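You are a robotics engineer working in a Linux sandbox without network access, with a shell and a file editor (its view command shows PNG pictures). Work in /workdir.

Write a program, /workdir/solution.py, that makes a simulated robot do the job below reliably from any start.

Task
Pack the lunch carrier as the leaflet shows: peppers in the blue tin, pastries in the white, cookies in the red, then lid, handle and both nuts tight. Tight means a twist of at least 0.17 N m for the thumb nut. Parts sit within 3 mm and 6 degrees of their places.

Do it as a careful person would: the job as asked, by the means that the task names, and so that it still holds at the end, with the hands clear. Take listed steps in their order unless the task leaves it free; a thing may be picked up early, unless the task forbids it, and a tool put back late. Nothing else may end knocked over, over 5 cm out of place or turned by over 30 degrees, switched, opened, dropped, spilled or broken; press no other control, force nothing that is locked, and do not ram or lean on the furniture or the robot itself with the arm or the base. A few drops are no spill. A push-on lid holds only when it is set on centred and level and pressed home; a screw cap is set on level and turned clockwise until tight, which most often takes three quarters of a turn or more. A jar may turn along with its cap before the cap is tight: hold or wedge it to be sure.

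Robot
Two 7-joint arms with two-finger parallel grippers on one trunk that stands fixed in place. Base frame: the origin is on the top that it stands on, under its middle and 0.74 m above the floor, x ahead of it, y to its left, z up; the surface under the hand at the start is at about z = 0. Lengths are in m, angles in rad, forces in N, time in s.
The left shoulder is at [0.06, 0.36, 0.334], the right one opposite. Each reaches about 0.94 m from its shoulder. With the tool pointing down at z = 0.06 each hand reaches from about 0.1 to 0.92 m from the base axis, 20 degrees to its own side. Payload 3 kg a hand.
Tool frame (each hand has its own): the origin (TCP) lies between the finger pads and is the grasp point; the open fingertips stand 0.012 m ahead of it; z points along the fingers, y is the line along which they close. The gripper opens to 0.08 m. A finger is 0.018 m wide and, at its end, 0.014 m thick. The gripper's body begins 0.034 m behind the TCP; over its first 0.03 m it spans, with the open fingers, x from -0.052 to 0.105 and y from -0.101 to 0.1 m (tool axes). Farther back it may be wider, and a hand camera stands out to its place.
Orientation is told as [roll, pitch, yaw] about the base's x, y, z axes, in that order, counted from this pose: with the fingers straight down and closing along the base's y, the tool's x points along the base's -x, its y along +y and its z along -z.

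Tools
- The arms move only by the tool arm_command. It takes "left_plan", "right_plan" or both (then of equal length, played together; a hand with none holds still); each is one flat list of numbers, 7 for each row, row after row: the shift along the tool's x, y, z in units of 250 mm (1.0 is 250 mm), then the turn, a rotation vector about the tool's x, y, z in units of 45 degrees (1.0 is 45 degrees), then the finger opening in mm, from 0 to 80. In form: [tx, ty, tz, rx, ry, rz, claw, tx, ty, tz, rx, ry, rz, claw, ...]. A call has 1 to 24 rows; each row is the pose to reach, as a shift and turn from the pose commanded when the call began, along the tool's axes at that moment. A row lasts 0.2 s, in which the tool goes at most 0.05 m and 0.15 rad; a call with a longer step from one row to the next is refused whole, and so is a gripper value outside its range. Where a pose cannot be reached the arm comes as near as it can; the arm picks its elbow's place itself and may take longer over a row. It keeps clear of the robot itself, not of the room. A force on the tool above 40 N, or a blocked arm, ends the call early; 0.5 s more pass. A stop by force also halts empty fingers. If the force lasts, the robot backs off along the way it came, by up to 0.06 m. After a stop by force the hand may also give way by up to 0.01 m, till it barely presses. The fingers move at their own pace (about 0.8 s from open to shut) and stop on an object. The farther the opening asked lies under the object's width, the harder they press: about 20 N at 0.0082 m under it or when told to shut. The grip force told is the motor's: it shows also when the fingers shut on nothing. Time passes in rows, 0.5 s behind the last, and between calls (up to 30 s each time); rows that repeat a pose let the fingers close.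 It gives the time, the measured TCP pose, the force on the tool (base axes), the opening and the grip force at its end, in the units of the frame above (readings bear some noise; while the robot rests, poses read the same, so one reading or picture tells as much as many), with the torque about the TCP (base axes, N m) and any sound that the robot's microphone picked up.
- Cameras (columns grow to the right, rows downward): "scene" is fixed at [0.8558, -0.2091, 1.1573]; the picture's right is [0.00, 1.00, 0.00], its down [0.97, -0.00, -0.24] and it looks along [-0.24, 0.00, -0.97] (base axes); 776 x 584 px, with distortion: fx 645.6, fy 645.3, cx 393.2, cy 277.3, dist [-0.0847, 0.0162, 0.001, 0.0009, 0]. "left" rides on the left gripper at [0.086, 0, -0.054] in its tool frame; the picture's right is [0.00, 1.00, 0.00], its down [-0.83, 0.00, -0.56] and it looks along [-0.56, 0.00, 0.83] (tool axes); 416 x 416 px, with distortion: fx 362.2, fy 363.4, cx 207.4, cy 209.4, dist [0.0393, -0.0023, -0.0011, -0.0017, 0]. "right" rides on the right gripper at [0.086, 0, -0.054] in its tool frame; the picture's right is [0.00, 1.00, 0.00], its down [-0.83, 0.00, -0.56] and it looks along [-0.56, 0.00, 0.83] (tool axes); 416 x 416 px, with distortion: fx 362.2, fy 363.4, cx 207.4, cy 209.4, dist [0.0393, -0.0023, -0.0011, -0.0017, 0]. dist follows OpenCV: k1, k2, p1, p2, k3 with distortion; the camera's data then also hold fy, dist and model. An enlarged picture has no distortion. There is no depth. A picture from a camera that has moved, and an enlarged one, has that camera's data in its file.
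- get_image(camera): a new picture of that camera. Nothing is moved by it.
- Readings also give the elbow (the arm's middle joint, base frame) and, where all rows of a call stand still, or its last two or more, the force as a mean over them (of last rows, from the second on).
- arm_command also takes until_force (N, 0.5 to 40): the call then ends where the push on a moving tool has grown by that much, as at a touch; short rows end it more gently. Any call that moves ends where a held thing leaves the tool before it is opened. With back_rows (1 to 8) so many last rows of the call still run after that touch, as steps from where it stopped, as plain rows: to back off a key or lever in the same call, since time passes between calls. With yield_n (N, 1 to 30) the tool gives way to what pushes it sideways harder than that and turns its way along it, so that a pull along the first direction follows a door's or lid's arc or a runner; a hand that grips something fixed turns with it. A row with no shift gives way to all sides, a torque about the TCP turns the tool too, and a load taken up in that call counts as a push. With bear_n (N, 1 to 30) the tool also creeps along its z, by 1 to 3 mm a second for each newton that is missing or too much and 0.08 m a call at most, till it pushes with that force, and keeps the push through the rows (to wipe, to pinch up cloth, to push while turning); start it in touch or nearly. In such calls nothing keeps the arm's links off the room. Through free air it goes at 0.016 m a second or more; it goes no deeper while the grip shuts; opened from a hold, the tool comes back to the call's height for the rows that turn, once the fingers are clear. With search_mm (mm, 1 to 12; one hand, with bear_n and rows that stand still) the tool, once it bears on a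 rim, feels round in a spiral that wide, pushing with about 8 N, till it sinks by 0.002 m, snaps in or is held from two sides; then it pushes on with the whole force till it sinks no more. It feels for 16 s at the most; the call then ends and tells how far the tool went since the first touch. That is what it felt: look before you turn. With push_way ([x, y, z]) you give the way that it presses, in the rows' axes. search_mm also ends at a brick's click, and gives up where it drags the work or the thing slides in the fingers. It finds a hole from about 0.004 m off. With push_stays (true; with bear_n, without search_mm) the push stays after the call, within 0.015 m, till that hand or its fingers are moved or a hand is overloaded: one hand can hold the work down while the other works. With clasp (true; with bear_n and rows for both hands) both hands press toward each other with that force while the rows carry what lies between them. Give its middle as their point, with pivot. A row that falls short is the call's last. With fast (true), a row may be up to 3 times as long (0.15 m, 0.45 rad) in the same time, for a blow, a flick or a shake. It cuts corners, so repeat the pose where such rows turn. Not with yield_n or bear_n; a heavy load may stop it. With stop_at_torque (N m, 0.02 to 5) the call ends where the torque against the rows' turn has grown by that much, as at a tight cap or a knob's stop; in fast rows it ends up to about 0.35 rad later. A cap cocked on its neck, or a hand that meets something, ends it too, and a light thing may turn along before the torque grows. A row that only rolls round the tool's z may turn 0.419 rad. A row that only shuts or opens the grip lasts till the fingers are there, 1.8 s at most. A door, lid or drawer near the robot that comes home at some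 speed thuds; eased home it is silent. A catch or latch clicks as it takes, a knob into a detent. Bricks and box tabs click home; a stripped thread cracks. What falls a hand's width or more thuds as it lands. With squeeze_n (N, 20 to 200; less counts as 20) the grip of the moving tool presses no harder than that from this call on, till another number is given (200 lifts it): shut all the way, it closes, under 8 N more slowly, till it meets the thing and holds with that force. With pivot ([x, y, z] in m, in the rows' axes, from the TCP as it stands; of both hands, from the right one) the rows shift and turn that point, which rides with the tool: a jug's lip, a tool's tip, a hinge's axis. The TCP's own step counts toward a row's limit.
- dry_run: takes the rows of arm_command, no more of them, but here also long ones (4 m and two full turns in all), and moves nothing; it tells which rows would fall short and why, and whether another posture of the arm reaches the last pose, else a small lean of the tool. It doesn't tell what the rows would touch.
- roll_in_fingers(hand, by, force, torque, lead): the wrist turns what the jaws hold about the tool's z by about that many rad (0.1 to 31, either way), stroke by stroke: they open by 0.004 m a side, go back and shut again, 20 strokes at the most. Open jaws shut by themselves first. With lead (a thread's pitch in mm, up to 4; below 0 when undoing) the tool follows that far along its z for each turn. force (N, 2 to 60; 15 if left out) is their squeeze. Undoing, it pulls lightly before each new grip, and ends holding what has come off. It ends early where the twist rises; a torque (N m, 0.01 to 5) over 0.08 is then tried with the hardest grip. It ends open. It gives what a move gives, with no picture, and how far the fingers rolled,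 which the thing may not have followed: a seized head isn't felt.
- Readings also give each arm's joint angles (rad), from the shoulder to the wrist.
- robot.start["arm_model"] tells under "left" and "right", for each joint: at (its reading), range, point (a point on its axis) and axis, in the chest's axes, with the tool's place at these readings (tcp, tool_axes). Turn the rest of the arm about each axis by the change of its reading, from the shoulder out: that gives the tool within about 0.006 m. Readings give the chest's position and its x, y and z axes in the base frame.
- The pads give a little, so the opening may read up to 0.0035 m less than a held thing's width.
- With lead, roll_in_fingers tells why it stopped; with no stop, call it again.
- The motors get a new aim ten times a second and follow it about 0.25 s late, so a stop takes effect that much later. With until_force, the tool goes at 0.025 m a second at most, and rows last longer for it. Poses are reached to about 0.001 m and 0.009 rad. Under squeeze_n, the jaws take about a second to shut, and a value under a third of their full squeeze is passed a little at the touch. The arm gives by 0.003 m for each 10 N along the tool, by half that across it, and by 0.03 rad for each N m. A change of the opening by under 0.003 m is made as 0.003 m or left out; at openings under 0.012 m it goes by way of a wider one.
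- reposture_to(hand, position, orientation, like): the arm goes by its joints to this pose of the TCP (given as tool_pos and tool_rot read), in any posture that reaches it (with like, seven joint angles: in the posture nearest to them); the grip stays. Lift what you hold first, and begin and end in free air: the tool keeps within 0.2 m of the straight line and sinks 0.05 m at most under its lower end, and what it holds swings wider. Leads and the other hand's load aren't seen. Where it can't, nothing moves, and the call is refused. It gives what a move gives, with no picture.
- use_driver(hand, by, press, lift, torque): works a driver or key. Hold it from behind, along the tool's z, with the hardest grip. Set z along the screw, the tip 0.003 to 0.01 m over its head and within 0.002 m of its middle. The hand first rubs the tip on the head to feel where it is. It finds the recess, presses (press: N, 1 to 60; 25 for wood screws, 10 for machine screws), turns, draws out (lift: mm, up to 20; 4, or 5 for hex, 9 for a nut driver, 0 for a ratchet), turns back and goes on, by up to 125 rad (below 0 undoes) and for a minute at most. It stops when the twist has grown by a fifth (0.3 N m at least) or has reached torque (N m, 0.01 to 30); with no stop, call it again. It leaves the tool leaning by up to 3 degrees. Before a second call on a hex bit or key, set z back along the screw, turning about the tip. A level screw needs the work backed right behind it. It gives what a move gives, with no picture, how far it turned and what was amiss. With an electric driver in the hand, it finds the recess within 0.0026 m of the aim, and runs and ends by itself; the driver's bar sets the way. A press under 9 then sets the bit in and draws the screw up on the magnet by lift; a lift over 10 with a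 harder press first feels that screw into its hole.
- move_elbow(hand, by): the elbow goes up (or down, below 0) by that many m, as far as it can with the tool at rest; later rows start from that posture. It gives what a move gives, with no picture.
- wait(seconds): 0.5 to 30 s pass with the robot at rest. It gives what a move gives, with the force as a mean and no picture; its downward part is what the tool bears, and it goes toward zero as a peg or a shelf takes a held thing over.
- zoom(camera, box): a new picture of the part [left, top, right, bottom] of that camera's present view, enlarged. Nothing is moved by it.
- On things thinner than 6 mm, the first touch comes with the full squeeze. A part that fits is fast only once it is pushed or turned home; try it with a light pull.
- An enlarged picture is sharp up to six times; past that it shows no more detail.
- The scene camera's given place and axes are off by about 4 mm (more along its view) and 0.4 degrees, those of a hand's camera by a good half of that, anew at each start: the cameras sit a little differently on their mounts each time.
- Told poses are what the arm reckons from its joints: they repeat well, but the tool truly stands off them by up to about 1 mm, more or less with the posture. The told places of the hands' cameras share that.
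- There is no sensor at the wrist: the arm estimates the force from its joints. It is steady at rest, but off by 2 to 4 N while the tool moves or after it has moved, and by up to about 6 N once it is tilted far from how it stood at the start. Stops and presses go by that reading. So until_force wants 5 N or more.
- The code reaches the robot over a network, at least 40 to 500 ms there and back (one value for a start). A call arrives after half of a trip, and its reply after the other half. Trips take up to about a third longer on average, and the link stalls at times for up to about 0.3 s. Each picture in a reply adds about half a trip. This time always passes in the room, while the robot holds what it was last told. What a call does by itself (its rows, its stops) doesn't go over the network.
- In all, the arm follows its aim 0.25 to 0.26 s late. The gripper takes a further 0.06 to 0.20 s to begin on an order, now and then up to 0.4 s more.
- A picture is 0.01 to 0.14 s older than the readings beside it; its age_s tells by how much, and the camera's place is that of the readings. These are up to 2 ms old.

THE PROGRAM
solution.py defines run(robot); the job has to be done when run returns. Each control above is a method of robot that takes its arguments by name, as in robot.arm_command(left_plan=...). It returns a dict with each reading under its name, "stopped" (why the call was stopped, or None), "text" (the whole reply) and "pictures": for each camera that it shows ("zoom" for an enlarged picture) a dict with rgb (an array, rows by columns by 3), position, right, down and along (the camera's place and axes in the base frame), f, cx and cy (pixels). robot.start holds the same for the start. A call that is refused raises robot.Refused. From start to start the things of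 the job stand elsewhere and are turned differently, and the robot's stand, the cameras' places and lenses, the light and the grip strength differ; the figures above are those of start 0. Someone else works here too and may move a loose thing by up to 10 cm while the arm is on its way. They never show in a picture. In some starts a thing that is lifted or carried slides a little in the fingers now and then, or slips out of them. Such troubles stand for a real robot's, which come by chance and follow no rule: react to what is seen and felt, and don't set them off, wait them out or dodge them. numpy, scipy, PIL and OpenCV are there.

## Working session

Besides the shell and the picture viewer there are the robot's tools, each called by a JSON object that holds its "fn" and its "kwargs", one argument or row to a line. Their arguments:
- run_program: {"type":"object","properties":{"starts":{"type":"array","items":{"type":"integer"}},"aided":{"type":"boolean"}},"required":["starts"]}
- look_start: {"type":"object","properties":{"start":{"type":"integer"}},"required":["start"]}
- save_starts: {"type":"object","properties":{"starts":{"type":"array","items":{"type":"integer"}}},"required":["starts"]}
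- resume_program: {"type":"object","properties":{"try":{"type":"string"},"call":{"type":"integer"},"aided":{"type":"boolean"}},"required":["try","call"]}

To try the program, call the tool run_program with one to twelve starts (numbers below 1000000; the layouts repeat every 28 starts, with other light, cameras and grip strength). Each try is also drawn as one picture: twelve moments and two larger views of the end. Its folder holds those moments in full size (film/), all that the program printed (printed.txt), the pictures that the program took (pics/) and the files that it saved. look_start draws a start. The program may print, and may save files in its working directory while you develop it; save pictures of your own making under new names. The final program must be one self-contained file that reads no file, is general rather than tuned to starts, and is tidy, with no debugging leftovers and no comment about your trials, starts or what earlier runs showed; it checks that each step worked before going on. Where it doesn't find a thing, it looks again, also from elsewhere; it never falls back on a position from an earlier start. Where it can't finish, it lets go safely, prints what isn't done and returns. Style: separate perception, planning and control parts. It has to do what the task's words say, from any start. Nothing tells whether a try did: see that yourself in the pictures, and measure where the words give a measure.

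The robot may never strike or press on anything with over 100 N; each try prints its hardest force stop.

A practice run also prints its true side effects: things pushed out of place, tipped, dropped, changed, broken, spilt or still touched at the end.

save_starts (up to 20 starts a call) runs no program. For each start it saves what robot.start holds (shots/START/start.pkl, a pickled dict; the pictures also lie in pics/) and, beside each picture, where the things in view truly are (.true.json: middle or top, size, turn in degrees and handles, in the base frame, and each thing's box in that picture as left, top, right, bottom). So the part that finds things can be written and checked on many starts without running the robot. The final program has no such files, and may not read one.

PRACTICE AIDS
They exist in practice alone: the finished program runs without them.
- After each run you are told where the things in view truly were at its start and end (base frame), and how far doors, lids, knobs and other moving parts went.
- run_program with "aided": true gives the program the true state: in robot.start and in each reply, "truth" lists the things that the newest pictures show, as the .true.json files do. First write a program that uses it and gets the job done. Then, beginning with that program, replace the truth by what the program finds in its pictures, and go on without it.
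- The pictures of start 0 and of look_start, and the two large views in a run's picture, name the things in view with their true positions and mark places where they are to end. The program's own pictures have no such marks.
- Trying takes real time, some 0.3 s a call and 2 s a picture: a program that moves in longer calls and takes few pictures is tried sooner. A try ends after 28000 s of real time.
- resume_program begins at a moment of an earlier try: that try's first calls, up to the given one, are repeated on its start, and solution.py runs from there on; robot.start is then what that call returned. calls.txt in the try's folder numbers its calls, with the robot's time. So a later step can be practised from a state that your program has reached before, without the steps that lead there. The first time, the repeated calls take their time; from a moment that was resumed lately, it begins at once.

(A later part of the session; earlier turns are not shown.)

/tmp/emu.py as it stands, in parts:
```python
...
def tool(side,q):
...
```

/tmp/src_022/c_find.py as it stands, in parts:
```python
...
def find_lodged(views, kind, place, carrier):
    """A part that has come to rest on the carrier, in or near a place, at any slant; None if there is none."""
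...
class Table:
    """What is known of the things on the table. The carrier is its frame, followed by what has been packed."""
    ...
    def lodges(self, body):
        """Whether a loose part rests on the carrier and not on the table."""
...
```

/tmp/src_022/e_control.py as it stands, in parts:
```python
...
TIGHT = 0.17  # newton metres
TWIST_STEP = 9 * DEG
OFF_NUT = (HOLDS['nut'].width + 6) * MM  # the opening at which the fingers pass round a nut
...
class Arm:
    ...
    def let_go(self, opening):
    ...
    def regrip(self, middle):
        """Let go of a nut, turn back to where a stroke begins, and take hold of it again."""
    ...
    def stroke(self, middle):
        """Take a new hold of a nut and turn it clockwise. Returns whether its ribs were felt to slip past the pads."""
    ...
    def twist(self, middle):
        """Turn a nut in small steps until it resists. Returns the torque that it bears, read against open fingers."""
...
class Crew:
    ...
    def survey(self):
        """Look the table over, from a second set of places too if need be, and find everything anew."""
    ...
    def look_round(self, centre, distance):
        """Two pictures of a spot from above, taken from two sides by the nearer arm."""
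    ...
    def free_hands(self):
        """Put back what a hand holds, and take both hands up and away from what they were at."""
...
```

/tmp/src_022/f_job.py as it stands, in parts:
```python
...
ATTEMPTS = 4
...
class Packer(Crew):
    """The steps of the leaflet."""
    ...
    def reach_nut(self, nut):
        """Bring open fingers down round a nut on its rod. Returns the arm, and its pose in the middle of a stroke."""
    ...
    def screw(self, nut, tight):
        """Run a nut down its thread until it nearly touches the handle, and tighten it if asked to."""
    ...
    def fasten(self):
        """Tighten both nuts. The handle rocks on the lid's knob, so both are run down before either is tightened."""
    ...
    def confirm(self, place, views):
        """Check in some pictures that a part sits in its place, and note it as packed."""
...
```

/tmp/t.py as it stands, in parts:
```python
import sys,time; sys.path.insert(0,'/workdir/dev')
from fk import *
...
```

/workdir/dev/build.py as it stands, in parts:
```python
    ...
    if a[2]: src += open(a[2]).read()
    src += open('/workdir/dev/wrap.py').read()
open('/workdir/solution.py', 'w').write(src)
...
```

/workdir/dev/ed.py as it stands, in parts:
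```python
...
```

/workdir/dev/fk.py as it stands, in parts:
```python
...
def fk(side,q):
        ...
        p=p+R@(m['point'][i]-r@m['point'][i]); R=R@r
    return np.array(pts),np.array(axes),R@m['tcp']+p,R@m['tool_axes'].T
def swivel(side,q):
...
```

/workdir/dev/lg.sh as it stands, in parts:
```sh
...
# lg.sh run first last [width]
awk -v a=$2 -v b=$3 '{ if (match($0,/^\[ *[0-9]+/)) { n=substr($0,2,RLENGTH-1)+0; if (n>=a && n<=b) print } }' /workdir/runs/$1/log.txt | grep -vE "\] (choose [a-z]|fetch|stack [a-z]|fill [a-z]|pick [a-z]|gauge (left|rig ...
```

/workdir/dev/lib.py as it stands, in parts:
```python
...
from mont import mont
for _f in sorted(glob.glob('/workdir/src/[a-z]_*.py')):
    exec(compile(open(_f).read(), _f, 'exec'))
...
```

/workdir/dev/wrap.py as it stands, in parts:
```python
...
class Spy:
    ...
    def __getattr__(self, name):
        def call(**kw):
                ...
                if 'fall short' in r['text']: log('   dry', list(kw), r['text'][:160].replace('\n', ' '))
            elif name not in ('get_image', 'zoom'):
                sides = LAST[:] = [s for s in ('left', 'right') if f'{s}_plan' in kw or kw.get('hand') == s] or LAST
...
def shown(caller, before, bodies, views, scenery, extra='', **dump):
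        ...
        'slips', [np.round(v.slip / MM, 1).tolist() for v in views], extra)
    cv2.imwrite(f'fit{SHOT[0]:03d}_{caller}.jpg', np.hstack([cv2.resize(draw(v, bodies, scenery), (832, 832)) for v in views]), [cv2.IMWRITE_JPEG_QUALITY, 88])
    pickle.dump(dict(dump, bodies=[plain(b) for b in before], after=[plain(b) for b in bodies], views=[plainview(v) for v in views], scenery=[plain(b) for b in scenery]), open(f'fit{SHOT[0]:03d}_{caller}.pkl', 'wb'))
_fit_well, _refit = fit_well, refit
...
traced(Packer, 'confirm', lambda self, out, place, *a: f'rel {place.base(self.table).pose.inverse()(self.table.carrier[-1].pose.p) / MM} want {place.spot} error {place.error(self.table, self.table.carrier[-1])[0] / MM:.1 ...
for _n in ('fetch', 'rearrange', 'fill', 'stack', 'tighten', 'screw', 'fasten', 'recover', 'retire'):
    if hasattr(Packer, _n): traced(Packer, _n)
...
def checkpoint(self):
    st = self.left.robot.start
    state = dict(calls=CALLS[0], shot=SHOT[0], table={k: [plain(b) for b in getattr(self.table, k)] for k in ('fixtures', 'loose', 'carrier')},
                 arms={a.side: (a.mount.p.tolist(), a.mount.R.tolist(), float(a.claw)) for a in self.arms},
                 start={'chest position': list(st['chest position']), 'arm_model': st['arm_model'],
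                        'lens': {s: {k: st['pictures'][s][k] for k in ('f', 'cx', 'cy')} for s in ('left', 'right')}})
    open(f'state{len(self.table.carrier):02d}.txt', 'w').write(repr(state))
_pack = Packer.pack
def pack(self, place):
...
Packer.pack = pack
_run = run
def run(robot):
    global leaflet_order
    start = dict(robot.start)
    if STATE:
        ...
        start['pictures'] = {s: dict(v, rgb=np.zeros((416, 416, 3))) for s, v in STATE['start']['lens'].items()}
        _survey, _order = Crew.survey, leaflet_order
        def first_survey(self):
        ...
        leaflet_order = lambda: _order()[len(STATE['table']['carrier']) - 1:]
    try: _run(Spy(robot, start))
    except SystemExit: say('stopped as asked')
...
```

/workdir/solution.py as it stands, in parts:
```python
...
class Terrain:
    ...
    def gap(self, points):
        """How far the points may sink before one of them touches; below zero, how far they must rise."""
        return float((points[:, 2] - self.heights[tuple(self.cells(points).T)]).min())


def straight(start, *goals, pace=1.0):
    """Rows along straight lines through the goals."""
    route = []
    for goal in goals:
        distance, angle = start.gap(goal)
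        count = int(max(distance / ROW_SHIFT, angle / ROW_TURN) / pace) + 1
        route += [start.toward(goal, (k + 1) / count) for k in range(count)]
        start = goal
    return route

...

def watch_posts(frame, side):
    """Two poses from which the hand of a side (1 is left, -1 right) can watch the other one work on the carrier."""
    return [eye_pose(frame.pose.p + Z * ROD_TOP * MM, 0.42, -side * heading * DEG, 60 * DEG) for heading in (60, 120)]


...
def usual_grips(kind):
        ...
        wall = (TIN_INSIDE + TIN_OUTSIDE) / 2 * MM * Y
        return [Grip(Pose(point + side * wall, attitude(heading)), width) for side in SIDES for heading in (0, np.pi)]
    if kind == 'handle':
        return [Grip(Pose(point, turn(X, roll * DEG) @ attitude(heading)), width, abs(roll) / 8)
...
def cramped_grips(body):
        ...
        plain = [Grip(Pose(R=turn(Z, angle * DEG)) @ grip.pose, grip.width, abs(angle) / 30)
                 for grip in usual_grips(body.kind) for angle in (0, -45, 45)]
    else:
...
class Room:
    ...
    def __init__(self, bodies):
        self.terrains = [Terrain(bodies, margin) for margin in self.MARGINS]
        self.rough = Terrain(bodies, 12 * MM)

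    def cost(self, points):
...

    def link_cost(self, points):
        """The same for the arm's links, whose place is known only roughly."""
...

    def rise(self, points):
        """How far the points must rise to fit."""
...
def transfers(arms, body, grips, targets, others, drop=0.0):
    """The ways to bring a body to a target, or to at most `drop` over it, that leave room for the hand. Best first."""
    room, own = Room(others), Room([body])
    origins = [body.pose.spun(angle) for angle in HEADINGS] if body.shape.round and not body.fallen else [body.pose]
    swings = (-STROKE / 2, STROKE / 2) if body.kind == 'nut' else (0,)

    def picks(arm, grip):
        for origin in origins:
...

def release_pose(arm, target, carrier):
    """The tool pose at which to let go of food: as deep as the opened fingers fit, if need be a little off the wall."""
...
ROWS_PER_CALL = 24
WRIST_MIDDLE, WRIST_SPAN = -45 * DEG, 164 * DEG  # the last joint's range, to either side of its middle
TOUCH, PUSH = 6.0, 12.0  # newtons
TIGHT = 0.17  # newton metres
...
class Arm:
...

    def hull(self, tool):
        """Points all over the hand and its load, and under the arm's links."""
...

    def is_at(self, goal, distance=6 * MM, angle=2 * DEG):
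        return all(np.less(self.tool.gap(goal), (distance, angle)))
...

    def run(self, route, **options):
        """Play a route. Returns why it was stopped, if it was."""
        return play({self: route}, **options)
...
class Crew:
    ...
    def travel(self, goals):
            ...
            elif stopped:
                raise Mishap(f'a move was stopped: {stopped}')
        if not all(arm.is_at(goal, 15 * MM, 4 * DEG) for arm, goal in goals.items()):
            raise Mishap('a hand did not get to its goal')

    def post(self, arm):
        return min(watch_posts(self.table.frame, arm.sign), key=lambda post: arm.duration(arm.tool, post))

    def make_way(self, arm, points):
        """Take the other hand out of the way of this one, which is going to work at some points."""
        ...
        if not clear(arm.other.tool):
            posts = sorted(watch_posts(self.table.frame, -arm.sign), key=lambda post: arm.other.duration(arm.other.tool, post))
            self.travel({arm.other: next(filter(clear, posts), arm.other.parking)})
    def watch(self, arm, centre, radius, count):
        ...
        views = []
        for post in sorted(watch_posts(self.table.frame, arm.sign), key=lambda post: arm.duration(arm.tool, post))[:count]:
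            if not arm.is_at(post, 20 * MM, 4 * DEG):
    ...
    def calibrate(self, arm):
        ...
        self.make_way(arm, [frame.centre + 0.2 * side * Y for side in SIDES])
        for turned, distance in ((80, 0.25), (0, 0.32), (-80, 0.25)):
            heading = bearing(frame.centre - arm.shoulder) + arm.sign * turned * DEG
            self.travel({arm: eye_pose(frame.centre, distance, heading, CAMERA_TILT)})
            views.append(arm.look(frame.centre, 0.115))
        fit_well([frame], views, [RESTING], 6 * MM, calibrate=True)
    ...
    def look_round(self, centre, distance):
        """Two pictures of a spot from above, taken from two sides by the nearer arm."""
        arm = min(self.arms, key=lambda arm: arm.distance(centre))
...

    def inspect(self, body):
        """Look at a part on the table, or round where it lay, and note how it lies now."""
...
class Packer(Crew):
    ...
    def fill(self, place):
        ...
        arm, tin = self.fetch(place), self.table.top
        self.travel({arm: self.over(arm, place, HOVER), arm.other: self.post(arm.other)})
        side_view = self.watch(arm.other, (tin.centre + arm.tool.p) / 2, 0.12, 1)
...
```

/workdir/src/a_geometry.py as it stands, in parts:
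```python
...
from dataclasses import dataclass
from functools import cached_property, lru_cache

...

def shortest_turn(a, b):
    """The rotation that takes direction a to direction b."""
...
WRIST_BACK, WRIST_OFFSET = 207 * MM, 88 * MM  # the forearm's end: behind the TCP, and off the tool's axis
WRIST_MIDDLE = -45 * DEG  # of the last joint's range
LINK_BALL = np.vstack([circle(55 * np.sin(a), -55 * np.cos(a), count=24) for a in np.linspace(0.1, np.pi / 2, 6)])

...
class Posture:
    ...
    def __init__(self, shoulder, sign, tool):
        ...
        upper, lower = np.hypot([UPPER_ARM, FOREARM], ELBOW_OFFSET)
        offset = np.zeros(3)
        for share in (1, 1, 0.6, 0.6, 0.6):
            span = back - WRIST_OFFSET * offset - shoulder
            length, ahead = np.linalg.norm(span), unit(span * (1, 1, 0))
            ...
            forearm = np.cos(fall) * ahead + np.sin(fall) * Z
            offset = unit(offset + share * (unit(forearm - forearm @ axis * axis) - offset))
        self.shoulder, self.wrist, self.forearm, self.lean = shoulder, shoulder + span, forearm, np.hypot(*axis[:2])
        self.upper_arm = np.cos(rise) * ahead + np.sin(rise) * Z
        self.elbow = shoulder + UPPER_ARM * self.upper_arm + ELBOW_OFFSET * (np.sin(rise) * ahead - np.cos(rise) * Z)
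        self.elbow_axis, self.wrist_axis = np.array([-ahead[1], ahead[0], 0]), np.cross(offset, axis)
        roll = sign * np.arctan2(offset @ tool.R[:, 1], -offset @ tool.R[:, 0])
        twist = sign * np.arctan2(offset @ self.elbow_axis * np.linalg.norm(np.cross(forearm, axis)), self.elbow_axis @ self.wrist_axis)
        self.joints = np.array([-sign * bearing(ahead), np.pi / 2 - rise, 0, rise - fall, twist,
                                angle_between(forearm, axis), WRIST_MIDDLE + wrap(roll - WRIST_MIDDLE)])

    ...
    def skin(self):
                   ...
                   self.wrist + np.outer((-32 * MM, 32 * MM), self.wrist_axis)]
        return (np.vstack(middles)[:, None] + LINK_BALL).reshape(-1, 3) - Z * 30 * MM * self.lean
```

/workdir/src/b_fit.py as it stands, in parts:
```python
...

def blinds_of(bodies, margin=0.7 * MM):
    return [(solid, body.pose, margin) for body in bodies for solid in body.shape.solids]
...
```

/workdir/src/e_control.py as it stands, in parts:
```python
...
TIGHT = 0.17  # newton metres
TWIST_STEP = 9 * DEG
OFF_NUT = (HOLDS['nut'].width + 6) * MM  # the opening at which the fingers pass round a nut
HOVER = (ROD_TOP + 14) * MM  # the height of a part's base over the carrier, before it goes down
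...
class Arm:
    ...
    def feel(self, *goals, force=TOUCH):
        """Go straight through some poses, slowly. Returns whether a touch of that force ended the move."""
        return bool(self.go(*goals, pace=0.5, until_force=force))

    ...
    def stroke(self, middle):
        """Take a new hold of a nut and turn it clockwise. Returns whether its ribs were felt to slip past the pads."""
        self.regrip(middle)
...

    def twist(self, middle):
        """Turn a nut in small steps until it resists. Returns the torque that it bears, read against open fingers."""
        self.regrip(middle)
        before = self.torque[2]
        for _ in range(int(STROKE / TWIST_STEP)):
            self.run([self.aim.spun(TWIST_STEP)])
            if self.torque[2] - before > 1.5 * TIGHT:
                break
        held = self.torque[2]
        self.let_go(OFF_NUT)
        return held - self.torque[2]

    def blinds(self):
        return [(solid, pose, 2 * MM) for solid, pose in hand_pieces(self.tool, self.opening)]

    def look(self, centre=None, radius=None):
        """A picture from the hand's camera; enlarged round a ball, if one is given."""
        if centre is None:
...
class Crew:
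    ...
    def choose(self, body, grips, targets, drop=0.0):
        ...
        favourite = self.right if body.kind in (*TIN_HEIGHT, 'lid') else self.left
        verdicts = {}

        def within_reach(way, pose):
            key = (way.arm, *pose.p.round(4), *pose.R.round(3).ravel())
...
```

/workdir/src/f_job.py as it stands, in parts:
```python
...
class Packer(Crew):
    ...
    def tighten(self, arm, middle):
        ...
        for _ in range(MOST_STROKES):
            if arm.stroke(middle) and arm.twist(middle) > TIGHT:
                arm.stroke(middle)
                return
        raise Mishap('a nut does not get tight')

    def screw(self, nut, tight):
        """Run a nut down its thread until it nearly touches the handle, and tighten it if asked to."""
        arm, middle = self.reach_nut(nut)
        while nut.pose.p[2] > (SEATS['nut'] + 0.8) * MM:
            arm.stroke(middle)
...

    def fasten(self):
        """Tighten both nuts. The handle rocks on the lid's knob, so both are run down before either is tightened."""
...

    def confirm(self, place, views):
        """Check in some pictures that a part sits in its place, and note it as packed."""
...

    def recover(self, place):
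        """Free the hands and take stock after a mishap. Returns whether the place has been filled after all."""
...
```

```bash
cd /workdir; cat > /tmp/e2.py <<'EOF'
import sys; sys.path.insert(0,'/workdir/dev')
from ed import *
between(A,"        roll = sign * np.arctan2(offset","        self.joints = np.array(","""        twist = sign * angle_about(forearm, self.wrist_axis, self.elbow_axis)
        roll = sign * angle_about(axis, -tool.R[:, 0], offset)
""")
sub(A,'''def shortest_turn(a, b):''','''def angle_about(axis, a, b):
    """The angle from direction a to direction b, both across the axis."""
    return float(np.arctan2(axis @ np.cross(a, b), a @ b))


def shortest_turn(a, b):''')
EOF
python3 /tmp/e2.py; python3 /tmp/t.py | awk -F'[][]' '{print $4}' | sort | uniq -c | sort -rn | head -30 | tr -s ' ' | tr '\n' ';'
```

```text
 3 -0. -0. 0. -0. -0. -0. 0.; 2 -0. -0. 0. 0. 0. -0. -0.; 2 -0. -0. 0. 0. 0. -0. 0.; 2 0. -0. 0. -0. -0. -0. -0.; 2 0. -0. 0. -0. 0. 0. -0.; 2 0. 0. 0. -0. -0. -0. 0.; 2 0. 0. 0. 0. -0. -0. 0.; 1 -0.42 0.01 0. 0. 0.44 0.1 -0.11; 1 -0. -0. 0. -0. 0. -0. -0.; 1 -0. 0. 0. -0. -0. -0. 0.; 1 -0. 0. 0. -0. -0. 0. -0.; 1 -0. 0. 0. -0. 0. -0. 0.; 1 -0. 0. 0. -0. 0. 0. -0.; 1 -0. 0. 0. 0. -0. 0. 0.; 1 0. -0. 0. 0. -0. -0. 0.; 1 0. -0. 0. 0. -0. 0. -0.; 1 0. -0. 0. 0. 0. 0. -0.; 1 0. 0. 0. -0. -0. 0. -0.; 1 0. 0. 0. -0. 0. 0. -0.; 1 0. 0. 0. 0. -0. -0. -0.;
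```

```bash
cd /workdir; cat > /tmp/e3.py <<'EOF'
import sys; sys.path.insert(0,'/workdir/dev')
from ed import *
# geometry: strain on the posture
sub(A,'''WRIST_MIDDLE = -45 * DEG  # of the last joint's range
''','''JOINT_RANGES = np.array([  # the parts that are used: the elbow and the wrist are never stretched out straight
    (-2.83, 2.83), (-1.69, 1.69), (-2.83, 2.83), (0.68, 3.0), (-1.9, 1.9), (0.08, 3.09), (-3.6, 2.03)])
JOINT_EASE = np.array([0.3, 0.3, 0.3, 0.22, 0.3, 0.3, 0.3])  # how far from its ends a joint is at ease
WRIST_MIDDLE = JOINT_RANGES[6].mean()
''')
sub(A,'''        self.shoulder, self.wrist, self.forearm, self.lean = shoulder, shoulder + span, forearm, np.hypot(*axis[:2])
''','''        self.tool, self.shoulder, self.wrist, self.forearm = tool, shoulder, shoulder + span, forearm
''')
sub(A,'''- Z * 30 * MM * self.lean
''','''- Z * 30 * MM * np.hypot(*self.tool.R[:2, 2])

    @property
    def strain(self):
        """A charge, comparable to seconds, for joints near their ends."""
        slack = np.minimum(self.joints - JOINT_RANGES[:, 0], JOINT_RANGES[:, 1] - self.joints)
        return np.inf if slack.min() < 0 else 30 * np.maximum(0, JOINT_EASE - slack).sum()
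''')
# planning
sub(D,'''        return float((points[:, 2] - self.heights[tuple(self.cells(points).T)]).min())
''','''        return float((points[:, 2] - self.heights[tuple(self.cells(points).T)]).min())

    def cost(self, points):
        """A charge for points that come near, where their place is known only roughly."""
        gap = self.gap(points)
        return np.inf if gap < 0 else max(0.0, 10 - gap / (3 * MM))


def duration(start, goal):
    """About how many seconds an arm takes from one posture to another."""
    return 0.2 * max(np.linalg.norm(goal.tool.p - start.tool.p) / ROW_SHIFT, abs(goal.joints[6] - start.joints[6]) / ROW_TURN)
''')
between(D,'def watch_posts(frame, side):','\n\n# =====','''def viewpoints(arms, bodies, target, distance, slant, headings, offsets=(0,)):
    """Poses that look at a target from some offsets of one of the headings (in degrees), and the arm to take them.

    The easiest series is chosen, and begins at its nearer end.
    """
    terrain, options = Terrain(bodies, 15 * MM), []
    for arm, heading in itertools.product(arms, headings):
        postures = [arm.posture(eye_pose(target, distance, (heading + offset) * DEG, slant * DEG)) for offset in offsets]
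        cost = sum(posture.strain + terrain.cost(arm.hull(posture.tool)) for posture in postures)
        for series in (postures, postures[::-1]):
            way = sum(map(duration, [arm.posture(arm.tool)] + series, series))
            options.append((cost + way, arm, [posture.tool for posture in series]))
    return min(options, key=lambda option: option[0])[1:]
''')
between(D,'    def link_cost(self, points):','    def rise(self','')
sub(D,'''        self.rough = Terrain(bodies, 12 * MM)
''','')
between(D,'''    room, own = Room(others), Room([body])''','def release_pose','''    room, own, rough = Room(others), Room([body]), Terrain(others, 12 * MM)
    origins = [body.pose.spun(angle) for angle in HEADINGS] if body.shape.round and not body.fallen else [body.pose]

    def effort(arm, posture, swings=(0,)):
        passed = [posture.tool.raised(0.09), *(posture.tool.spun(swing) for swing in swings)]
        return rough.cost(posture.skin) + max(arm.posture(tool).strain for tool in passed)

    def picks(arm, grip):
        now = arm.posture(arm.tool)
        for origin in origins:
            tool = origin @ grip.pose
            hand = tool(hand_skin(grip.wide))
            cost = 8 * arms.index(arm) + grip.cost + room.cost(hand) + own.cost(hand)
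            if cost < np.inf:
                posture = arm.posture(tool)
                yield cost + effort(arm, posture) + duration(now, posture), origin, posture

    def releases(arm, grip):
        for number, target in enumerate(targets):
            tool = target @ grip.pose
            hand = tool(hand_skin(grip.slack))
            rise = room.rise(hand)
            if rise <= drop:
                posture = arm.posture(tool.raised(rise))
                cost = room.cost(hand + Z * (rise + 1e-4)) + rise / (4 * MM) + (0.4 * number if drop else 0)
                yield cost + effort(arm, posture, swings), target, posture

    def possible(options):
        return [option for option in options if option[0] < np.inf]

    starts = [(arm, grip, possible(picks(arm, grip))) for arm in arms for grip in grips]
    starts = sorted((start for start in starts if start[2]), key=lambda start: min(option[0] for option in start[2]))
    whole = ((arm, grip, firsts, possible(releases(arm, grip))) for arm, grip, firsts in starts)
    ways = [(first + second + duration(start, end), Transfer(arm, grip, origin, target))
            for arm, grip, firsts, seconds in itertools.islice((entry for entry in whole if entry[3]), 24)
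            for (first, origin, start), (second, target, end) in itertools.product(firsts, seconds)]
    return [way for _, way in sorted(ways, key=lambda entry: entry[0])]


''')
sub(D,'''    origins = [body.pose.spun(angle) for angle in HEADINGS] if body.shape.round and not body.fallen else [body.pose]

    def effort''','''    origins = [body.pose.spun(angle) for angle in HEADINGS] if body.shape.round and not body.fallen else [body.pose]
    swings = (-STROKE / 2, STROKE / 2) if body.kind == 'nut' and targets[0].p[2] > 0.1 else (0,)

    def effort''')
sub(D,'''        return [Grip(Pose(point + side * wall, attitude(heading)), width) for side in SIDES for heading in (0, np.pi)]
''','''        return [Grip(Pose(point + side * wall + Z * abs(lean) / 16 * MM, attitude(heading, lean * DEG)), width, abs(lean) / 3)
                for lean in (0, -16, 16, -30, 30) for side in SIDES for heading in (0, np.pi)]
''')
sub(D,'''                 for grip in usual_grips(body.kind) for angle in (0, -45, 45)]''','''                 for grip in usual_grips(body.kind)[:4] for angle in (0, -45, 45)]''')
sub(D,'''        return [Grip(Pose(point + side * wall + Z''','''        return [Grip(Pose(point + side * wall + Z''')
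# control
sub(E,'''WRIST_MIDDLE, WRIST_SPAN = -45 * DEG, 164 * DEG  # the last joint's range, to either side of its middle
''','')
between(E,'    def hull(self, tool):','    def is_at(','''    def posture(self, tool):
        return Posture(self.shoulder, self.sign, tool)

    def hull(self, tool):
        """Points all over the hand and its load, and under the arm's links."""
        points = [tool(hand_skin(max(self.opening, self.claw))), self.posture(tool).skin]
        return np.vstack(points + ([tool(self.load.skin)] if self.load else []))

    def swing(self, goal):
        """By how much the heading must change on the way to the goal, keeping within the wrist's range."""
        sideways = wrap(bearing(goal.p - self.shoulder) - bearing(self.aim.p - self.shoulder))
        rough = self.sign * (self.posture(goal).joints[6] - self.joints[6]) + sideways
        return rough + wrap(heading_of(goal) - heading_of(self.aim) - rough)

''')
sub(E,'''    def run(self, route, **options):
        """Play a route.''','''    def raise_elbow(self):
        """The elbow drifts to the side as the hand moves. Bring it back up, where the plans expect it."""
        if abs(np.sin(self.joints[1]) * np.sin(self.joints[2])) > 0.28:
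            self.read(self.robot.move_elbow(hand=self.side, by=0.3))

    def run(self, route, **options):
        """Play a route.''')
sub(E,'''                raise Mishap(f'a move was stopped: {stopped}')
''','''                raise Mishap(f'a move was stopped: {stopped}')
            for arm in routes:
                arm.raise_elbow()
''')
between(E,'    def post(self, arm):','    def make_way','''    def posts(self, arm):
        """Two poses from which a hand can watch the other one work on the carrier, the nearer one first."""
        return viewpoints([arm], self.table.bodies(), self.table.frame.pose.p + Z * ROD_TOP * MM, 0.42, 60,
                          -arm.sign * np.array([90, 100, 110]), (-30, 30))[1]

''')
between(E,"            posts = sorted(watch_posts(self.table.frame, -arm.sign)","\n\n    def watch","""            self.travel({arm.other: next(filter(clear, self.posts(arm.other)), arm.other.parking)})""")
sub(E,"sorted(watch_posts(self.table.frame, arm.sign), key=lambda post: arm.duration(arm.tool, post))[:count]:","self.posts(arm)[:count]:")
between(E,"        for turned, distance in ((80, 0.25)","            views.append(arm.look(frame.centre, 0.115))","""        ahead = bearing(frame.centre - arm.shoulder) / DEG
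        for pose in viewpoints([arm], self.table.bodies(), frame.centre, 0.27, 34, ahead + np.arange(-40, 41, 20), (80, 0, -80))[1]:
            self.travel({arm: pose})
""")
between(E,'''        """Two pictures of a spot from above, taken''',"    def inspect(",'''        """Two pictures of a spot from above, taken from two sides."""
        arm, poses = viewpoints(self.arms, self.table.bodies(), centre, distance, 30, range(0, 360, 20), (-50, 50))
        self.make_way(arm, [pose.p for pose in poses])
        views = []
        for pose in poses:
            self.travel({arm: pose})
            views.append(arm.look())
        return views

    def look_in(self, arm, place, tin):
        """Two pictures of a place in a tin: from where the hand is, and from about a quarter turn further round."""
        views = [arm.look(tin.centre, 0.085)]
        distance, headings = (HOVER + 0.1 - place[2]) / np.cos(22 * DEG), heading_of(arm.tool) / DEG + np.array([-75, 75])
        self.travel({arm: viewpoints([arm], self.table.bodies(), place, distance, 22, headings)[1][0]})
        return views + [arm.look(tin.centre, 0.085)]

''')
s=open(F).read().replace("self.post(arm.other)","self.posts(arm.other)[0]"); open(F,'w').write(s)
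EOF
python3 /tmp/e3.py; cat > /tmp/q1.py <<'EOF'

def run(robot):
    np.set_printoptions(precision=2, suppress=True, linewidth=200)
    crew = Crew(robot); L, R = crew.arms
    clock=[0]
    def show(tag, r, arm):
        arm.read(r)
        extra=[l for l in r['text'].splitlines() if not l.startswith(('left_','right_','chest','time'))]
        print(tag, r['time_s'], arm.joints, (arm.tool.p-arm.aim.p)*1000, round(arm.tool.gap(arm.aim)[1]/DEG,2), r['stopped'], extra)
    def tryit(tag, arm, name, **kw):
        try: show(tag, getattr(robot, name)(**kw), arm)
        except robot.Refused as e: print(tag, 'refused', e)
    Arm.raise_elbow = lambda self: None
    tryit('top', R, 'move_elbow', hand='right', by=0.3)
    crew.travel({R: eye_pose(np.array([0.47,-0.18,0.165]), 0.42, 60*DEG, 60*DEG)})
    tryit('post', R, 'wait', seconds=0.5)
    tryit('up', R, 'move_elbow', hand='right', by=0.3)
    tryit('up again', R, 'move_elbow', hand='right', by=0.3)
    crew.travel({R: eye_pose(np.array([0.47,-0.18,0.165]), 0.42, 120*DEG, 60*DEG)})
    tryit('post2', R, 'wait', seconds=0.5)
    tryit('up', R, 'move_elbow', hand='right', by=0.3)
    crew.travel({R: R.parking})
    tryit('parked', R, 'wait', seconds=0.5)
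    tryit('flip', R, 'reposture_to', hand='right', position=R.aim.p.tolist(), orientation=[0,0,0], like=[2.5,0.5,-2.6,2.4,0,1.1,-0.3])
    tryit('up', R, 'move_elbow', hand='right', by=0.3)
    tryit('back', R, 'reposture_to', hand='right', position=R.aim.p.tolist(), orientation=[0,0,0], like=R.posture(R.aim).joints.tolist())
    R.aim = R.tool
    for p, h, lean in (((0.29,-0.436,0.04),14,30),((0.29,-0.436,0.04),14,-30),((0.29,-0.436,0.04),14,-16),((0.29,-0.436,0.04),14,16),((0.262,-0.328,0.04),14,30),((0.262,-0.328,0.04),14,-30),((0.307,-0.269,0.04),-28,16),((0.307,-0.269,0.04),-28,30),((0.35,-0.328,0.04),95,0),((0.35,-0.328,0.04),95,16)):
        pose = Pose(p, attitude(h*DEG, lean*DEG))
        print(p, h, lean, R.posture(pose).joints, round(R.posture(pose).strain,1), round(R.posture(pose.raised(0.09)).strain,1), R.reaches(pose))
EOF
cat src/[a-e]_*.py /tmp/q1.py > solution.py; python3 -c "import ast;ast.parse(open('solution.py').read())"
```

```text
(no output)
```

{"fn": "run_program", "kwargs": {
  "starts": [22]
}}

```text
start 22: the program ran to its end; ended at 33 s after 23 calls; force stops 0; side effects: none; picture: runs/023_start22/film.png
truly, at the start (base frame, m): carrier frame middle [0.419, -0.203, 0.082], turned -165.0 degrees; blue food tin middle [0.64, -0.367, 0.036], turned 26.0 degrees; white food tin middle [0.634, -0.599, 0.03], turned -52.0 degrees; red food tin middle [0.276, -0.382, 0.018], turned 14.0 degrees; stuffed pepper middle [0.67, -0.051, 0.029], turned -57.0 degrees; stuffed pepper middle [0.655, 0.054, 0.029], turned 22.0 degrees; stuffed pepper middle [0.474, 0.148, 0.029], turned 73.0 degrees; stuffed pepper middle [0.631, 0.243, 0.029], turned -102.0 degrees; coiled pastry middle [0.583, -0.022, 0.019],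 turned -76.0 degrees; coiled pastry middle [0.567, 0.107, 0.019], turned 164.0 degrees; syrup cookie middle [0.507, -0.036, 0.019], turned -62.0 degrees; syrup cookie middle [0.497, 0.043, 0.019], turned -174.0 degrees; syrup cookie middle [0.545, 0.288, 0.014], turned 57.0 degrees; syrup cookie middle [0.42, 0.209, 0.019], turned 35.0 degrees; carrier lid middle [0.396, -0.592, 0.021], turned 1.0 degrees; carrier handle middle [0.347, 0.107, 0.009], turned -85.0 degrees
truly, at the end (base frame, m): carrier frame middle [0.419, -0.203, 0.082], turned -165.0 degrees; blue food tin middle [0.64, -0.367, 0.036], turned 26.0 degrees; white food tin middle [0.634, -0.599, 0.03], turned -52.0 degrees; red food tin middle [0.276, -0.382, 0.018], turned 14.0 degrees; stuffed pepper middle [0.67, -0.051, 0.029], turned -57.0 degrees; stuffed pepper middle [0.655, 0.054, 0.029], turned 22.0 degrees; stuffed pepper middle [0.474, 0.148, 0.029], turned 73.0 degrees; stuffed pepper middle [0.631, 0.243, 0.029], turned -102.0 degrees; coiled pastry middle [0.583, -0.022, 0.019], turned -76.0 degrees; coiled pastry middle [0.567, 0.107, 0.019], turned 164.0 degrees; syrup cookie middle [0.507, -0.036, 0.019], turned -62.0 degrees; syrup cookie middle [0.497, 0.043, 0.019], turned -174.0 degrees; syrup cookie middle [0.545, 0.288, 0.014], turned 57.0 degrees; syrup cookie middle [0.42, 0.209, 0.019], turned 35.0 degrees; carrier lid middle [0.396, -0.592, 0.021], turned 1.0 degrees; carrier handle middle [0.347, 0.107, 0.009], turned -85.0 degrees
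top 1.0 [ 0.08  0.07  0.06  2.   -0.01  1.07  0.14] [ 0.  -0.1  0.1] 0.0 None ['right hand out of reach, approached as far as the arm can: row 1']
post 5.1 [ 0.08 -1.08 -0.45  2.85  0.03  1.17 -1.23] [-0.26  0.04 -0.19] 0.2 None []
up 6.5 [-0.2  -1.   -0.21  2.84  0.28  1.21 -1.46] [-0.26  0.24 -0.29] 0.2 None ['right hand out of reach, approached as far as the arm can: row 1']
up again 7.7 [-0.36 -0.97 -0.07  2.83  0.41  1.25 -1.57] [ 0.34 -0.56 -0.39] 0.2 None ['right hand out of reach, approached as far as the arm can: row 1']
post2 11.5 [-0.07  0.15 -0.15  1.78  0.35  1.53 -2.38] [-0.17 -0.38 -0.25] 0.25 None []
up 12.6 [-0.07  0.15 -0.15  1.78  0.35  1.53 -2.38] [-0.17 -0.38 -0.35] 0.25 None ['right hand out of reach, approached as far as the arm can: row 1']
parked 18.2 [-0.33 -0.34  0.01  2.37  0.    1.1  -0.33] [-0.25  0.33 -0.1 ] 0.09 None []
flip 23.9 [ 2.31  0.38 -2.67  2.36  0.18  1.12 -0.47] [ 0.05  0.13 -0.1 ] 0.3 None []
up 24.9 [ 2.31  0.37 -2.67  2.37  0.18  1.12 -0.47] [-0.05  0.13 -0.3 ] 0.27 None ['right hand out of reach, approached as far as the arm can: row 1']
back 30.6 [-0.33 -0.33  0.01  2.37  0.    1.1  -0.33] [ 0.45 -0.07  0.2 ] 0.16 None []
(0.29, -0.436, 0.04) 14 30 [-0.23  0.16  0.    2.86 -0.4   0.64 -0.1 ] 2.3 3.4 True
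(0.29, -0.436, 0.04) 14 -30 [-0.36  0.09  0.    2.99  2.47  0.48 -3.07] inf inf False
(0.29, -0.436, 0.04) 14 -16 [-0.19  0.15  0.    2.88  2.45  0.18 -2.88] inf inf False
(0.29, -0.436, 0.04) 14 16 [-0.35  0.09  0.    3.   -0.5   0.33 -0.1 ] 8.0 inf True
(0.262, -0.328, 0.04) 14 30 [ 0.17  0.11  0.    2.95 -0.06  0.61 -0.01] 5.0 5.9 True
(0.262, -0.328, 0.04) 14 -30 [ 0.14  0.03  0.    3.1   3.04  0.52 -3.14] inf inf False
(0.307, -0.269, 0.04) -28 16 [0.39 0.12 0.   2.94 0.69 0.34 0.2 ] 6.0 inf True
(0.307, -0.269, 0.04) -28 30 [0.24 0.17 0.   2.82 0.59 0.64 0.16] 1.3 2.8 True
(0.35, -0.328, 0.04) 95 0 [ 0.11  0.39  0.    2.48 -0.    0.27 -1.55] 3.2 inf True
(0.35, -0.328, 0.04) 95 16 [ 0.03  0.16  0.    2.87 -1.24  0.3  -0.41] 5.2 inf True
```

```bash
cd /workdir; cat > /tmp/e4.py <<'EOF'
import sys; sys.path.insert(0,'/workdir/dev')
from ed import *
sub(A,'''        offset = np.zeros(3)
        for share in (1, 1, 0.6, 0.6, 0.6):
''','''        offset, forearm = np.zeros(3), unit(back - shoulder)
        for share in (1, 1, 0.7, 0.7, 0.7, 0.7):
            offset = unit(offset + share * (unit(forearm - forearm @ axis * axis) - offset))
''')
sub(A,'''            offset = unit(offset + share * (unit(forearm - forearm @ axis * axis) - offset))
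        self.tool''','''        self.tool''')
sub(A,'angle_between(forearm, axis), WRIST_MIDDLE','np.arctan2(forearm @ offset, forearm @ axis), WRIST_MIDDLE')
between(E,'    def raise_elbow(self):','    def run(self','''    def raise_elbow(self):
        """The elbow drifts to the side as the hand moves. Bring it back up, where the plans expect it."""
        for _ in range(3):
            if abs(np.sin(self.joints[1]) * np.sin(self.joints[2])) > 0.28:
                self.read(self.robot.move_elbow(hand=self.side, by=0.3))

''')
sub(E,'''    def posts(self, arm):''','''    def unwind(self):
        """Turn back an upper arm that has wound itself half round, in the free air of its parking place."""
        for arm in self.arms:
            if abs(arm.joints[2]) > np.pi / 2:
                self.travel({arm: arm.parking})
                arm.read(self.robot.reposture_to(hand=arm.side, position=arm.parking.p.tolist(), orientation=[0, 0, 0],
                                                 like=arm.posture(arm.parking).joints.tolist()))
                arm.aim = arm.tool

    def posts(self, arm):''')
sub(E,'''        verdicts = {}
''','''        verdicts = {}
        self.unwind()
''')
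sub(E,'TWIST_STEP = 9 * DEG','TWIST_STEP = 5 * DEG')
between(E,'    def twist(self, middle):','    def blinds','''    def twist(self, middle):
        """Turn a nut in small steps until it begins to force the fingers off its flats.

        Returns the torque that it bears then, read against open fingers.
        """
        self.regrip(middle)
        narrowest = self.opening
        for _ in range(int(STROKE / TWIST_STEP)):
            self.run([self.aim.spun(TWIST_STEP)])
            narrowest = min(narrowest, self.opening)
            if narrowest + 0.2 * MM < self.opening and narrowest < NUT_FLATS + 0.5 * MM:
                break
        held = self.torque[2]
        self.let_go(OFF_NUT)
        return held - self.torque[2]

''')
sub(E,'OFF_NUT = ','NUT_FLATS = 22.7 * MM  # the width of a nut across its flats\nOFF_NUT = ')
sub(E,'Returns whether its ribs were felt to slip past the pads.','Returns whether it was felt to slip between the pads.')
sub(F,'''            if arm.stroke(middle) and arm.twist(middle) > TIGHT:
                arm.stroke(middle)
                return
''','''            if arm.stroke(middle) and arm.twist(middle) > TIGHT:
                return
''')
between(F,'    def screw(self, nut, tight):','        while nut.pose','''    def screw(self, number, tight):
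        """Run a nut down its thread until it nearly touches the handle, and tighten it if asked to."""
        nut = [body for body in self.table.carrier if body.kind == 'nut'][number]
        arm, middle = self.reach_nut(nut)
''')
between(F,'    def fasten(self):','    def confirm(','')
between(F,'    def recover(self, place):',None,'''    def take_stock(self):
        """Free the hands after a mishap, and find everything anew."""
        self.free_hands()
        self.survey()

    def pack(self, place, again):
        """Fill a place. On a further attempt, first see whether its part has come to rest in it, or near it."""
        self.table.loose = [body for body in self.table.loose if not self.table.lodges(body)]
        if again and sum(body.kind == place.kind for body in self.table.loose + self.table.carrier) < PARTS[place.kind]:
            spot = place.poses(self.table)[0]
            views = self.look_round(spot.p + Z * 0.02, 0.3)
            try:
                return self.confirm(place, views)
            except Mishap:
                self.table.loose += filter(None, [find_lodged(views, place.kind, spot, self.table.carrier)])
        (self.fill if place.kind in FOODS else self.stack)(place)

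    def steps(self):
        """The whole job as named steps. Each is told whether it is being tried again.

        The handle rocks on the lid's knob, so both nuts are run down before either is tightened.
        """
        steps = [(f'packing a {place.kind}', partial(self.pack, place)) for place in leaflet_order()]
        return steps + [('running the second nut down', lambda again: self.screw(1, tight=False)),
                        ('tightening the first nut', lambda again: self.screw(0, tight=True)),
                        ('tightening the second nut', lambda again: self.screw(1, tight=True))]

    def persist(self, name, step):
        """Do a step, trying again after mishaps. Returns whether it worked."""
        for attempt in range(ATTEMPTS):
            try:
                if attempt or not self.table.carrier:
                    self.take_stock()
                step(attempt > 0)
                return True
            except (Mishap, self.robot.Refused) as trouble:
                print(f'While {name}: {trouble}.')
        return False

    def retire(self):
        """Let go of everything and take both hands away from the table."""
        try:
            self.free_hands()
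            self.travel({arm: arm.parking for arm in self.arms})
        except (Mishap, self.robot.Refused) as trouble:
            print(f'While taking the hands away: {trouble}.')


def run(robot):
    packer = Packer(robot)
    steps = packer.steps()
    while steps and packer.persist(*steps[0]):
        steps.pop(0)
    packer.retire()
    print('Not done: ' + ', '.join(name for name, _ in steps) + '.' if steps else 'The carrier is packed.')
''')
sub(A,'from functools import cached_property, lru_cache','from functools import cached_property, lru_cache, partial')
W='/workdir/dev/wrap.py'
sub(W,"'tighten', 'screw', 'fasten', 'recover', 'retire'","'tighten', 'screw', 'take_stock', 'retire'")
between(W,'_pack = Packer.pack','_run = run','''_persist, _steps, INDEX = Packer.persist, Packer.steps, [0]
def persist(self, name, step):
    if not self.table.carrier:
        try: self.take_stock()
        except Mishap as m: log('first survey failed', m)
    INDEX[0] += 1
    if self.table.carrier and not any(a.load for a in self.arms): checkpoint(self)
    log('=====', INDEX[0], name)
    if INDEX[0] >= STOP_AT: raise SystemExit
    done = _persist(self, name, step)
    log('done' if done else 'FAILED', name)
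    return done
Packer.persist = persist
''')
sub(W,"open(f'state{len(self.table.carrier):02d}.txt', 'w').write(repr(state))","open(f'state{INDEX[0]:02d}.txt', 'w').write(repr(dict(state, index=INDEX[0])))")
between(W,"        _survey, _order = Crew.survey, leaflet_order","    try: _run(","""        def steps(self):
            for k, v in STATE['table'].items(): setattr(self.table, k, [unplain(t) for t in v])
            for a in self.arms:
                p, R, a.claw = STATE['arms'][a.side]; a.mount = Pose(p, R)
            INDEX[0] = STATE.get('index', len(self.table.carrier)) - 1
            return _steps(self)[INDEX[0]:]
        Packer.steps = steps
""")
sub(W,"    global leaflet_order\n","")
sub(W,"""            elif name not in ('get_image', 'zoom'):""","""            elif name == 'move_elbow': log('    elbow', kw['hand'], np.array(r[kw['hand'] + '_joint angles']), r['stopped'] or '', [l for l in r['text'].splitlines() if 'leant' in l] or '')
            elif name not in ('get_image', 'zoom'):""")
EOF
python3 /tmp/e4.py; cat > dev/mock.py <<'EOF'
"""kinematic mock with min-norm IK: python3 dev/mock.py start"""
import sys, pickle, os, json, glob
sys.path.insert(0, '/workdir/dev'); import fk as FK
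os.makedirs(f'/tmp/mock/{sys.argv[1]}', exist_ok=True); os.chdir(f'/tmp/mock/{sys.argv[1]}')
src = ''.join(open(f).read() for f in sorted(glob.glob('/workdir/src/[a-z]_*.py')))
exec(compile(src, 'all', 'exec'))
s = sys.argv[1]
DET = pickle.load(open(f'/workdir/v/det{s}.pkl', 'rb'))
def fit(bodies, views, *a, **k):
    for b in bodies: b.quality = 0.9
def fit_well(bodies, *a, **k): fit(bodies, None)
def paint_match(*a): return 1.0
TABLE = []
def _lc(self, views):
    if not self.carrier:
        for k, v in DET.items(): setattr(self, k, [Body(t[0], Pose(t[1], t[2])) for t in v])
        TABLE.append(self)
    return True
Table.locate_carrier = _lc; Table.locate_parts = lambda self, v: True
Crew.inspect = lambda self, body: self.look_round(body.centre, 0.24 + body.shape.radius)
Arm.stroke = lambda self, m, f=Arm.stroke: (f(self, m), 1)[1]
Arm.twist = lambda self, m: 1
STOP_AT, STATE = int(sys.argv[2]) if len(sys.argv) > 2 else 99, None
exec(compile(open('/workdir/dev/wrap.py').read().replace("cv2.imwrite(", "0 and (").replace("pickle.dump(", "0 and ("), 'wrap', 'exec'))
MODEL = {k: {n: np.array(v, float) for n, v in FK.S['arm_model'][k].items()} for k in ('left', 'right')}
RANGE = MODEL['left']['range']
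def rod(axis, a):
    K = np.array([[0, -axis[2], axis[1]], [axis[2], 0, -axis[0]], [-axis[1], axis[0], 0]]) / np.linalg.norm(axis)
    return np.eye(3) + np.sin(a) * K + (1 - np.cos(a)) * K @ K
def fk(side, q):
    m = MODEL[side]; R, p = np.eye(3), np.array([0, 0, 0.334]); pts, axes = [], []
    for i in range(7):
        pts.append(R @ m['point'][i] + p); axes.append(R @ m['axis'][i])
        r = rod(m['axis'][i], q[i] - m['at'][i]); p = p + R @ (m['point'][i] - r @ m['point'][i]); R = R @ r
    return np.array(pts), np.array(axes), Pose(R @ m['tcp'] + p, Rotation.from_matrix(R @ m['tool_axes'].T).as_matrix())
def follow(side, q, pose, null=None):
    for it in range(12):
        pts, ax, t = fk(side, q)
        e = np.r_[pose.p - t.p, turn_vector(pose.R @ t.R.T)]
        if np.abs(e).max() < 1e-4 and (it or null is None): break
        J = np.vstack([np.cross(ax, t.p - pts).T, ax.T]); W = np.ones(7)
        for _ in range(3):
            Jp = (J * W).T @ np.linalg.inv((J * W) @ J.T + 1e-4 * np.eye(6)); dq = Jp @ e
            if null is not None and not it: dq = dq + (np.eye(7) - Jp @ J) @ null
            dq *= min(1, 0.12 / np.abs(dq).max())
            over = (q + dq < RANGE[:, 0]) | (q + dq > RANGE[:, 1])
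            if not over.any(): break
            W[over] = 0
        q = np.clip(q + dq, RANGE[:, 0], RANGE[:, 1])
    return q, np.abs(e).max() < 3e-3
BALL = np.vstack([LINK_BALL])
def links(side, q):
    p, a, t = fk(side, q)
    m = [np.linspace(p[0], p[2], 6)[1:], p[3] + np.outer((-.055, 0, .055), a[3]), np.linspace(p[4], p[4] + 0.384 * a[4] * (1 if side == 'left' else -1), 8), p[4] + np.outer((-.032, .032), a[5])]
    return (np.vstack(m)[:, None] + BALL).reshape(-1, 3)
STATS = dict(elbow=0, hinge=0, link=1, hand=1, repost=0)
class Robot:
    class Refused(Exception): pass
    def __init__(self):
        self.start = pickle.load(open(f'/workdir/shots/{s}/start.pkl', 'rb'))
        self.t = 0; self.w = dict(left=0.08, right=0.08)
        self.q = {k: np.array(self.start[f'{k}_joint angles']) for k in self.w}
        self.pose = {k: Pose(self.start[f'{k}_tool_pos'], DOWN) for k in self.w}
        self.tall = None
    def reply(self):
        r = dict(self.start, time_s=self.t, stopped=None, text='')
        for k in self.w:
            r[f'{k}_tool_pos'] = self.pose[k].p; r[f'{k}_tool_rot'] = Rotation.from_matrix(self.pose[k].R @ DOWN).as_euler('xyz'); r[f'{k}_gripper_width'] = max(self.w[k], 0.004); r[f'{k}_gripper_force'] = 20 * (self.w[k] == 0)
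            r[f'{k}_joint angles'] = self.q[k].round(3).tolist()
        return r
    def arm_command(self, **kw):
        tall = Terrain([Body(t[0], Pose(t[1], t[2])) for t in DET['fixtures'] if t[0] == 'leaflet'] + (TABLE[0].carrier if TABLE else []), 6 * MM)
        for k in self.w:
            if f'{k}_plan' in kw:
                rows = np.array(kw[f'{k}_plan']).reshape(-1, 7); assert len(rows) <= 24
                base = last = self.pose[k]; worst = 1; short = 0; hand = 1
                for row in rows:
                    new = base @ Pose(row[:3] * 0.25, turn(row[3:6], 45 * DEG)); d, a = last.gap(new); last = new
                    assert d <= 0.05 and a <= 0.15 or d < 0.002 and a < 0.419, (d, a)
                    self.q[k], ok = follow(k, self.q[k], new); self.w[k] = row[6] * MM
                    self.pose[k] = new if ok else fk(k, self.q[k])[2]; short += not ok
                    worst = min(worst, tall.gap(links(k, self.q[k])))
                    if new.p[0] < 0.42 and new.p[1] > -0.15: hand = min(hand, tall.gap(self.pose[k](hand_skin(0.04)[::3]) ))
                    STATS['hinge'] = max(STATS['hinge'], abs(np.sin(self.q[k][1]) * np.sin(self.q[k][2])))
                STATS['link'] = min(STATS['link'], worst)
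                if worst < 0.005: print(f'[{CALLS[0]}] LINK', k, round(worst / MM), self.q[k], new.p)
                if hand < 0 and np.linalg.norm((new.p - TABLE[0].frame.pose.p)[:2]) > 0.1: print(f'[{CALLS[0]}] HAND', k, round(hand / MM), new.p)
                if short: print(f'[{CALLS[0]}] SHORT', k, short, self.q[k], new.p)
                self.t += (0.5 + 0.2 * len(rows)) / (('left_plan' in kw) + ('right_plan' in kw))
                if kw.get('until_force'): self.t += base.gap(new)[0] / 0.025
        d = np.linalg.norm(self.pose['left'].p - self.pose['right'].p)
        if d < 0.2: print(f'[{CALLS[0]}] CLOSE', d)
        return self.reply()
    def move_elbow(self, hand, by):
        q = self.q[hand]; STATS['elbow'] += 1; self.t += 1.2
        for _ in range(8):
            tries = [follow(hand, q, self.pose[hand], np.eye(7)[2] * d) for d in (-0.1, 0.1)]
            q = max([q] + [t for t, ok in tries if ok], key=lambda t: fk(hand, t)[0][3][2])
        self.q[hand] = q
        return self.reply()
    def reposture_to(self, hand, position, orientation, like):
        self.q[hand] = np.array(like); STATS['repost'] += 1; self.t += 6
        return self.reply()
    def dry_run(self, **kw):
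        (name, rows), = kw.items(); k = name[:-5]; q = self.q[k]; last = self.pose[k]
        for n, row in enumerate(np.reshape(rows, (-1, 7))):
            new = self.pose[k] @ Pose(row[:3] * 0.25, turn(row[3:6], 45 * DEG))
            for share in (0.33, 0.67, 1): q, ok = follow(k, q, last.toward(new, share))
            last = new
            if not ok: return dict(text=f'fall short row {n} {q} {new.p}')
        return dict(text='ok')
    def get_image(self, camera): return dict(self.reply(), pictures=self.start['pictures'])
    def zoom(self, camera, box): return dict(self.reply(), pictures={'zoom': self.start['pictures'][camera]})
    def wait(self, seconds): return self.reply()
t0 = time.process_time(); run(Robot()); print('start', s, 'cpu', round(time.process_time() - t0), {k: round(float(v), 3) for k, v in STATS.items()})
EOF
ls v/det*; export OMP_NUM_THREADS=1 OPENBLAS_NUM_THREADS=1; (timeout 280 python3 dev/mock.py 22 > /tmp/m22.txt 2>&1 &  timeout 280 python3 dev/mock.py 0 > /tmp/m0.txt 2>&1; wait); cat /tmp/m22.txt /tmp/m0.txt | cut -c1-200
```

```text
v/det0.pkl
v/det1.pkl
v/det10.pkl
v/det22.pkl
v/det25.pkl
v/det8.pkl
The carrier is packed.
[486 636] end
start 22 cpu 46 {'elbow': 12.0, 'hinge': 0.74, 'link': 0.033, 'hand': 1.0, 'repost': 0.0}
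```

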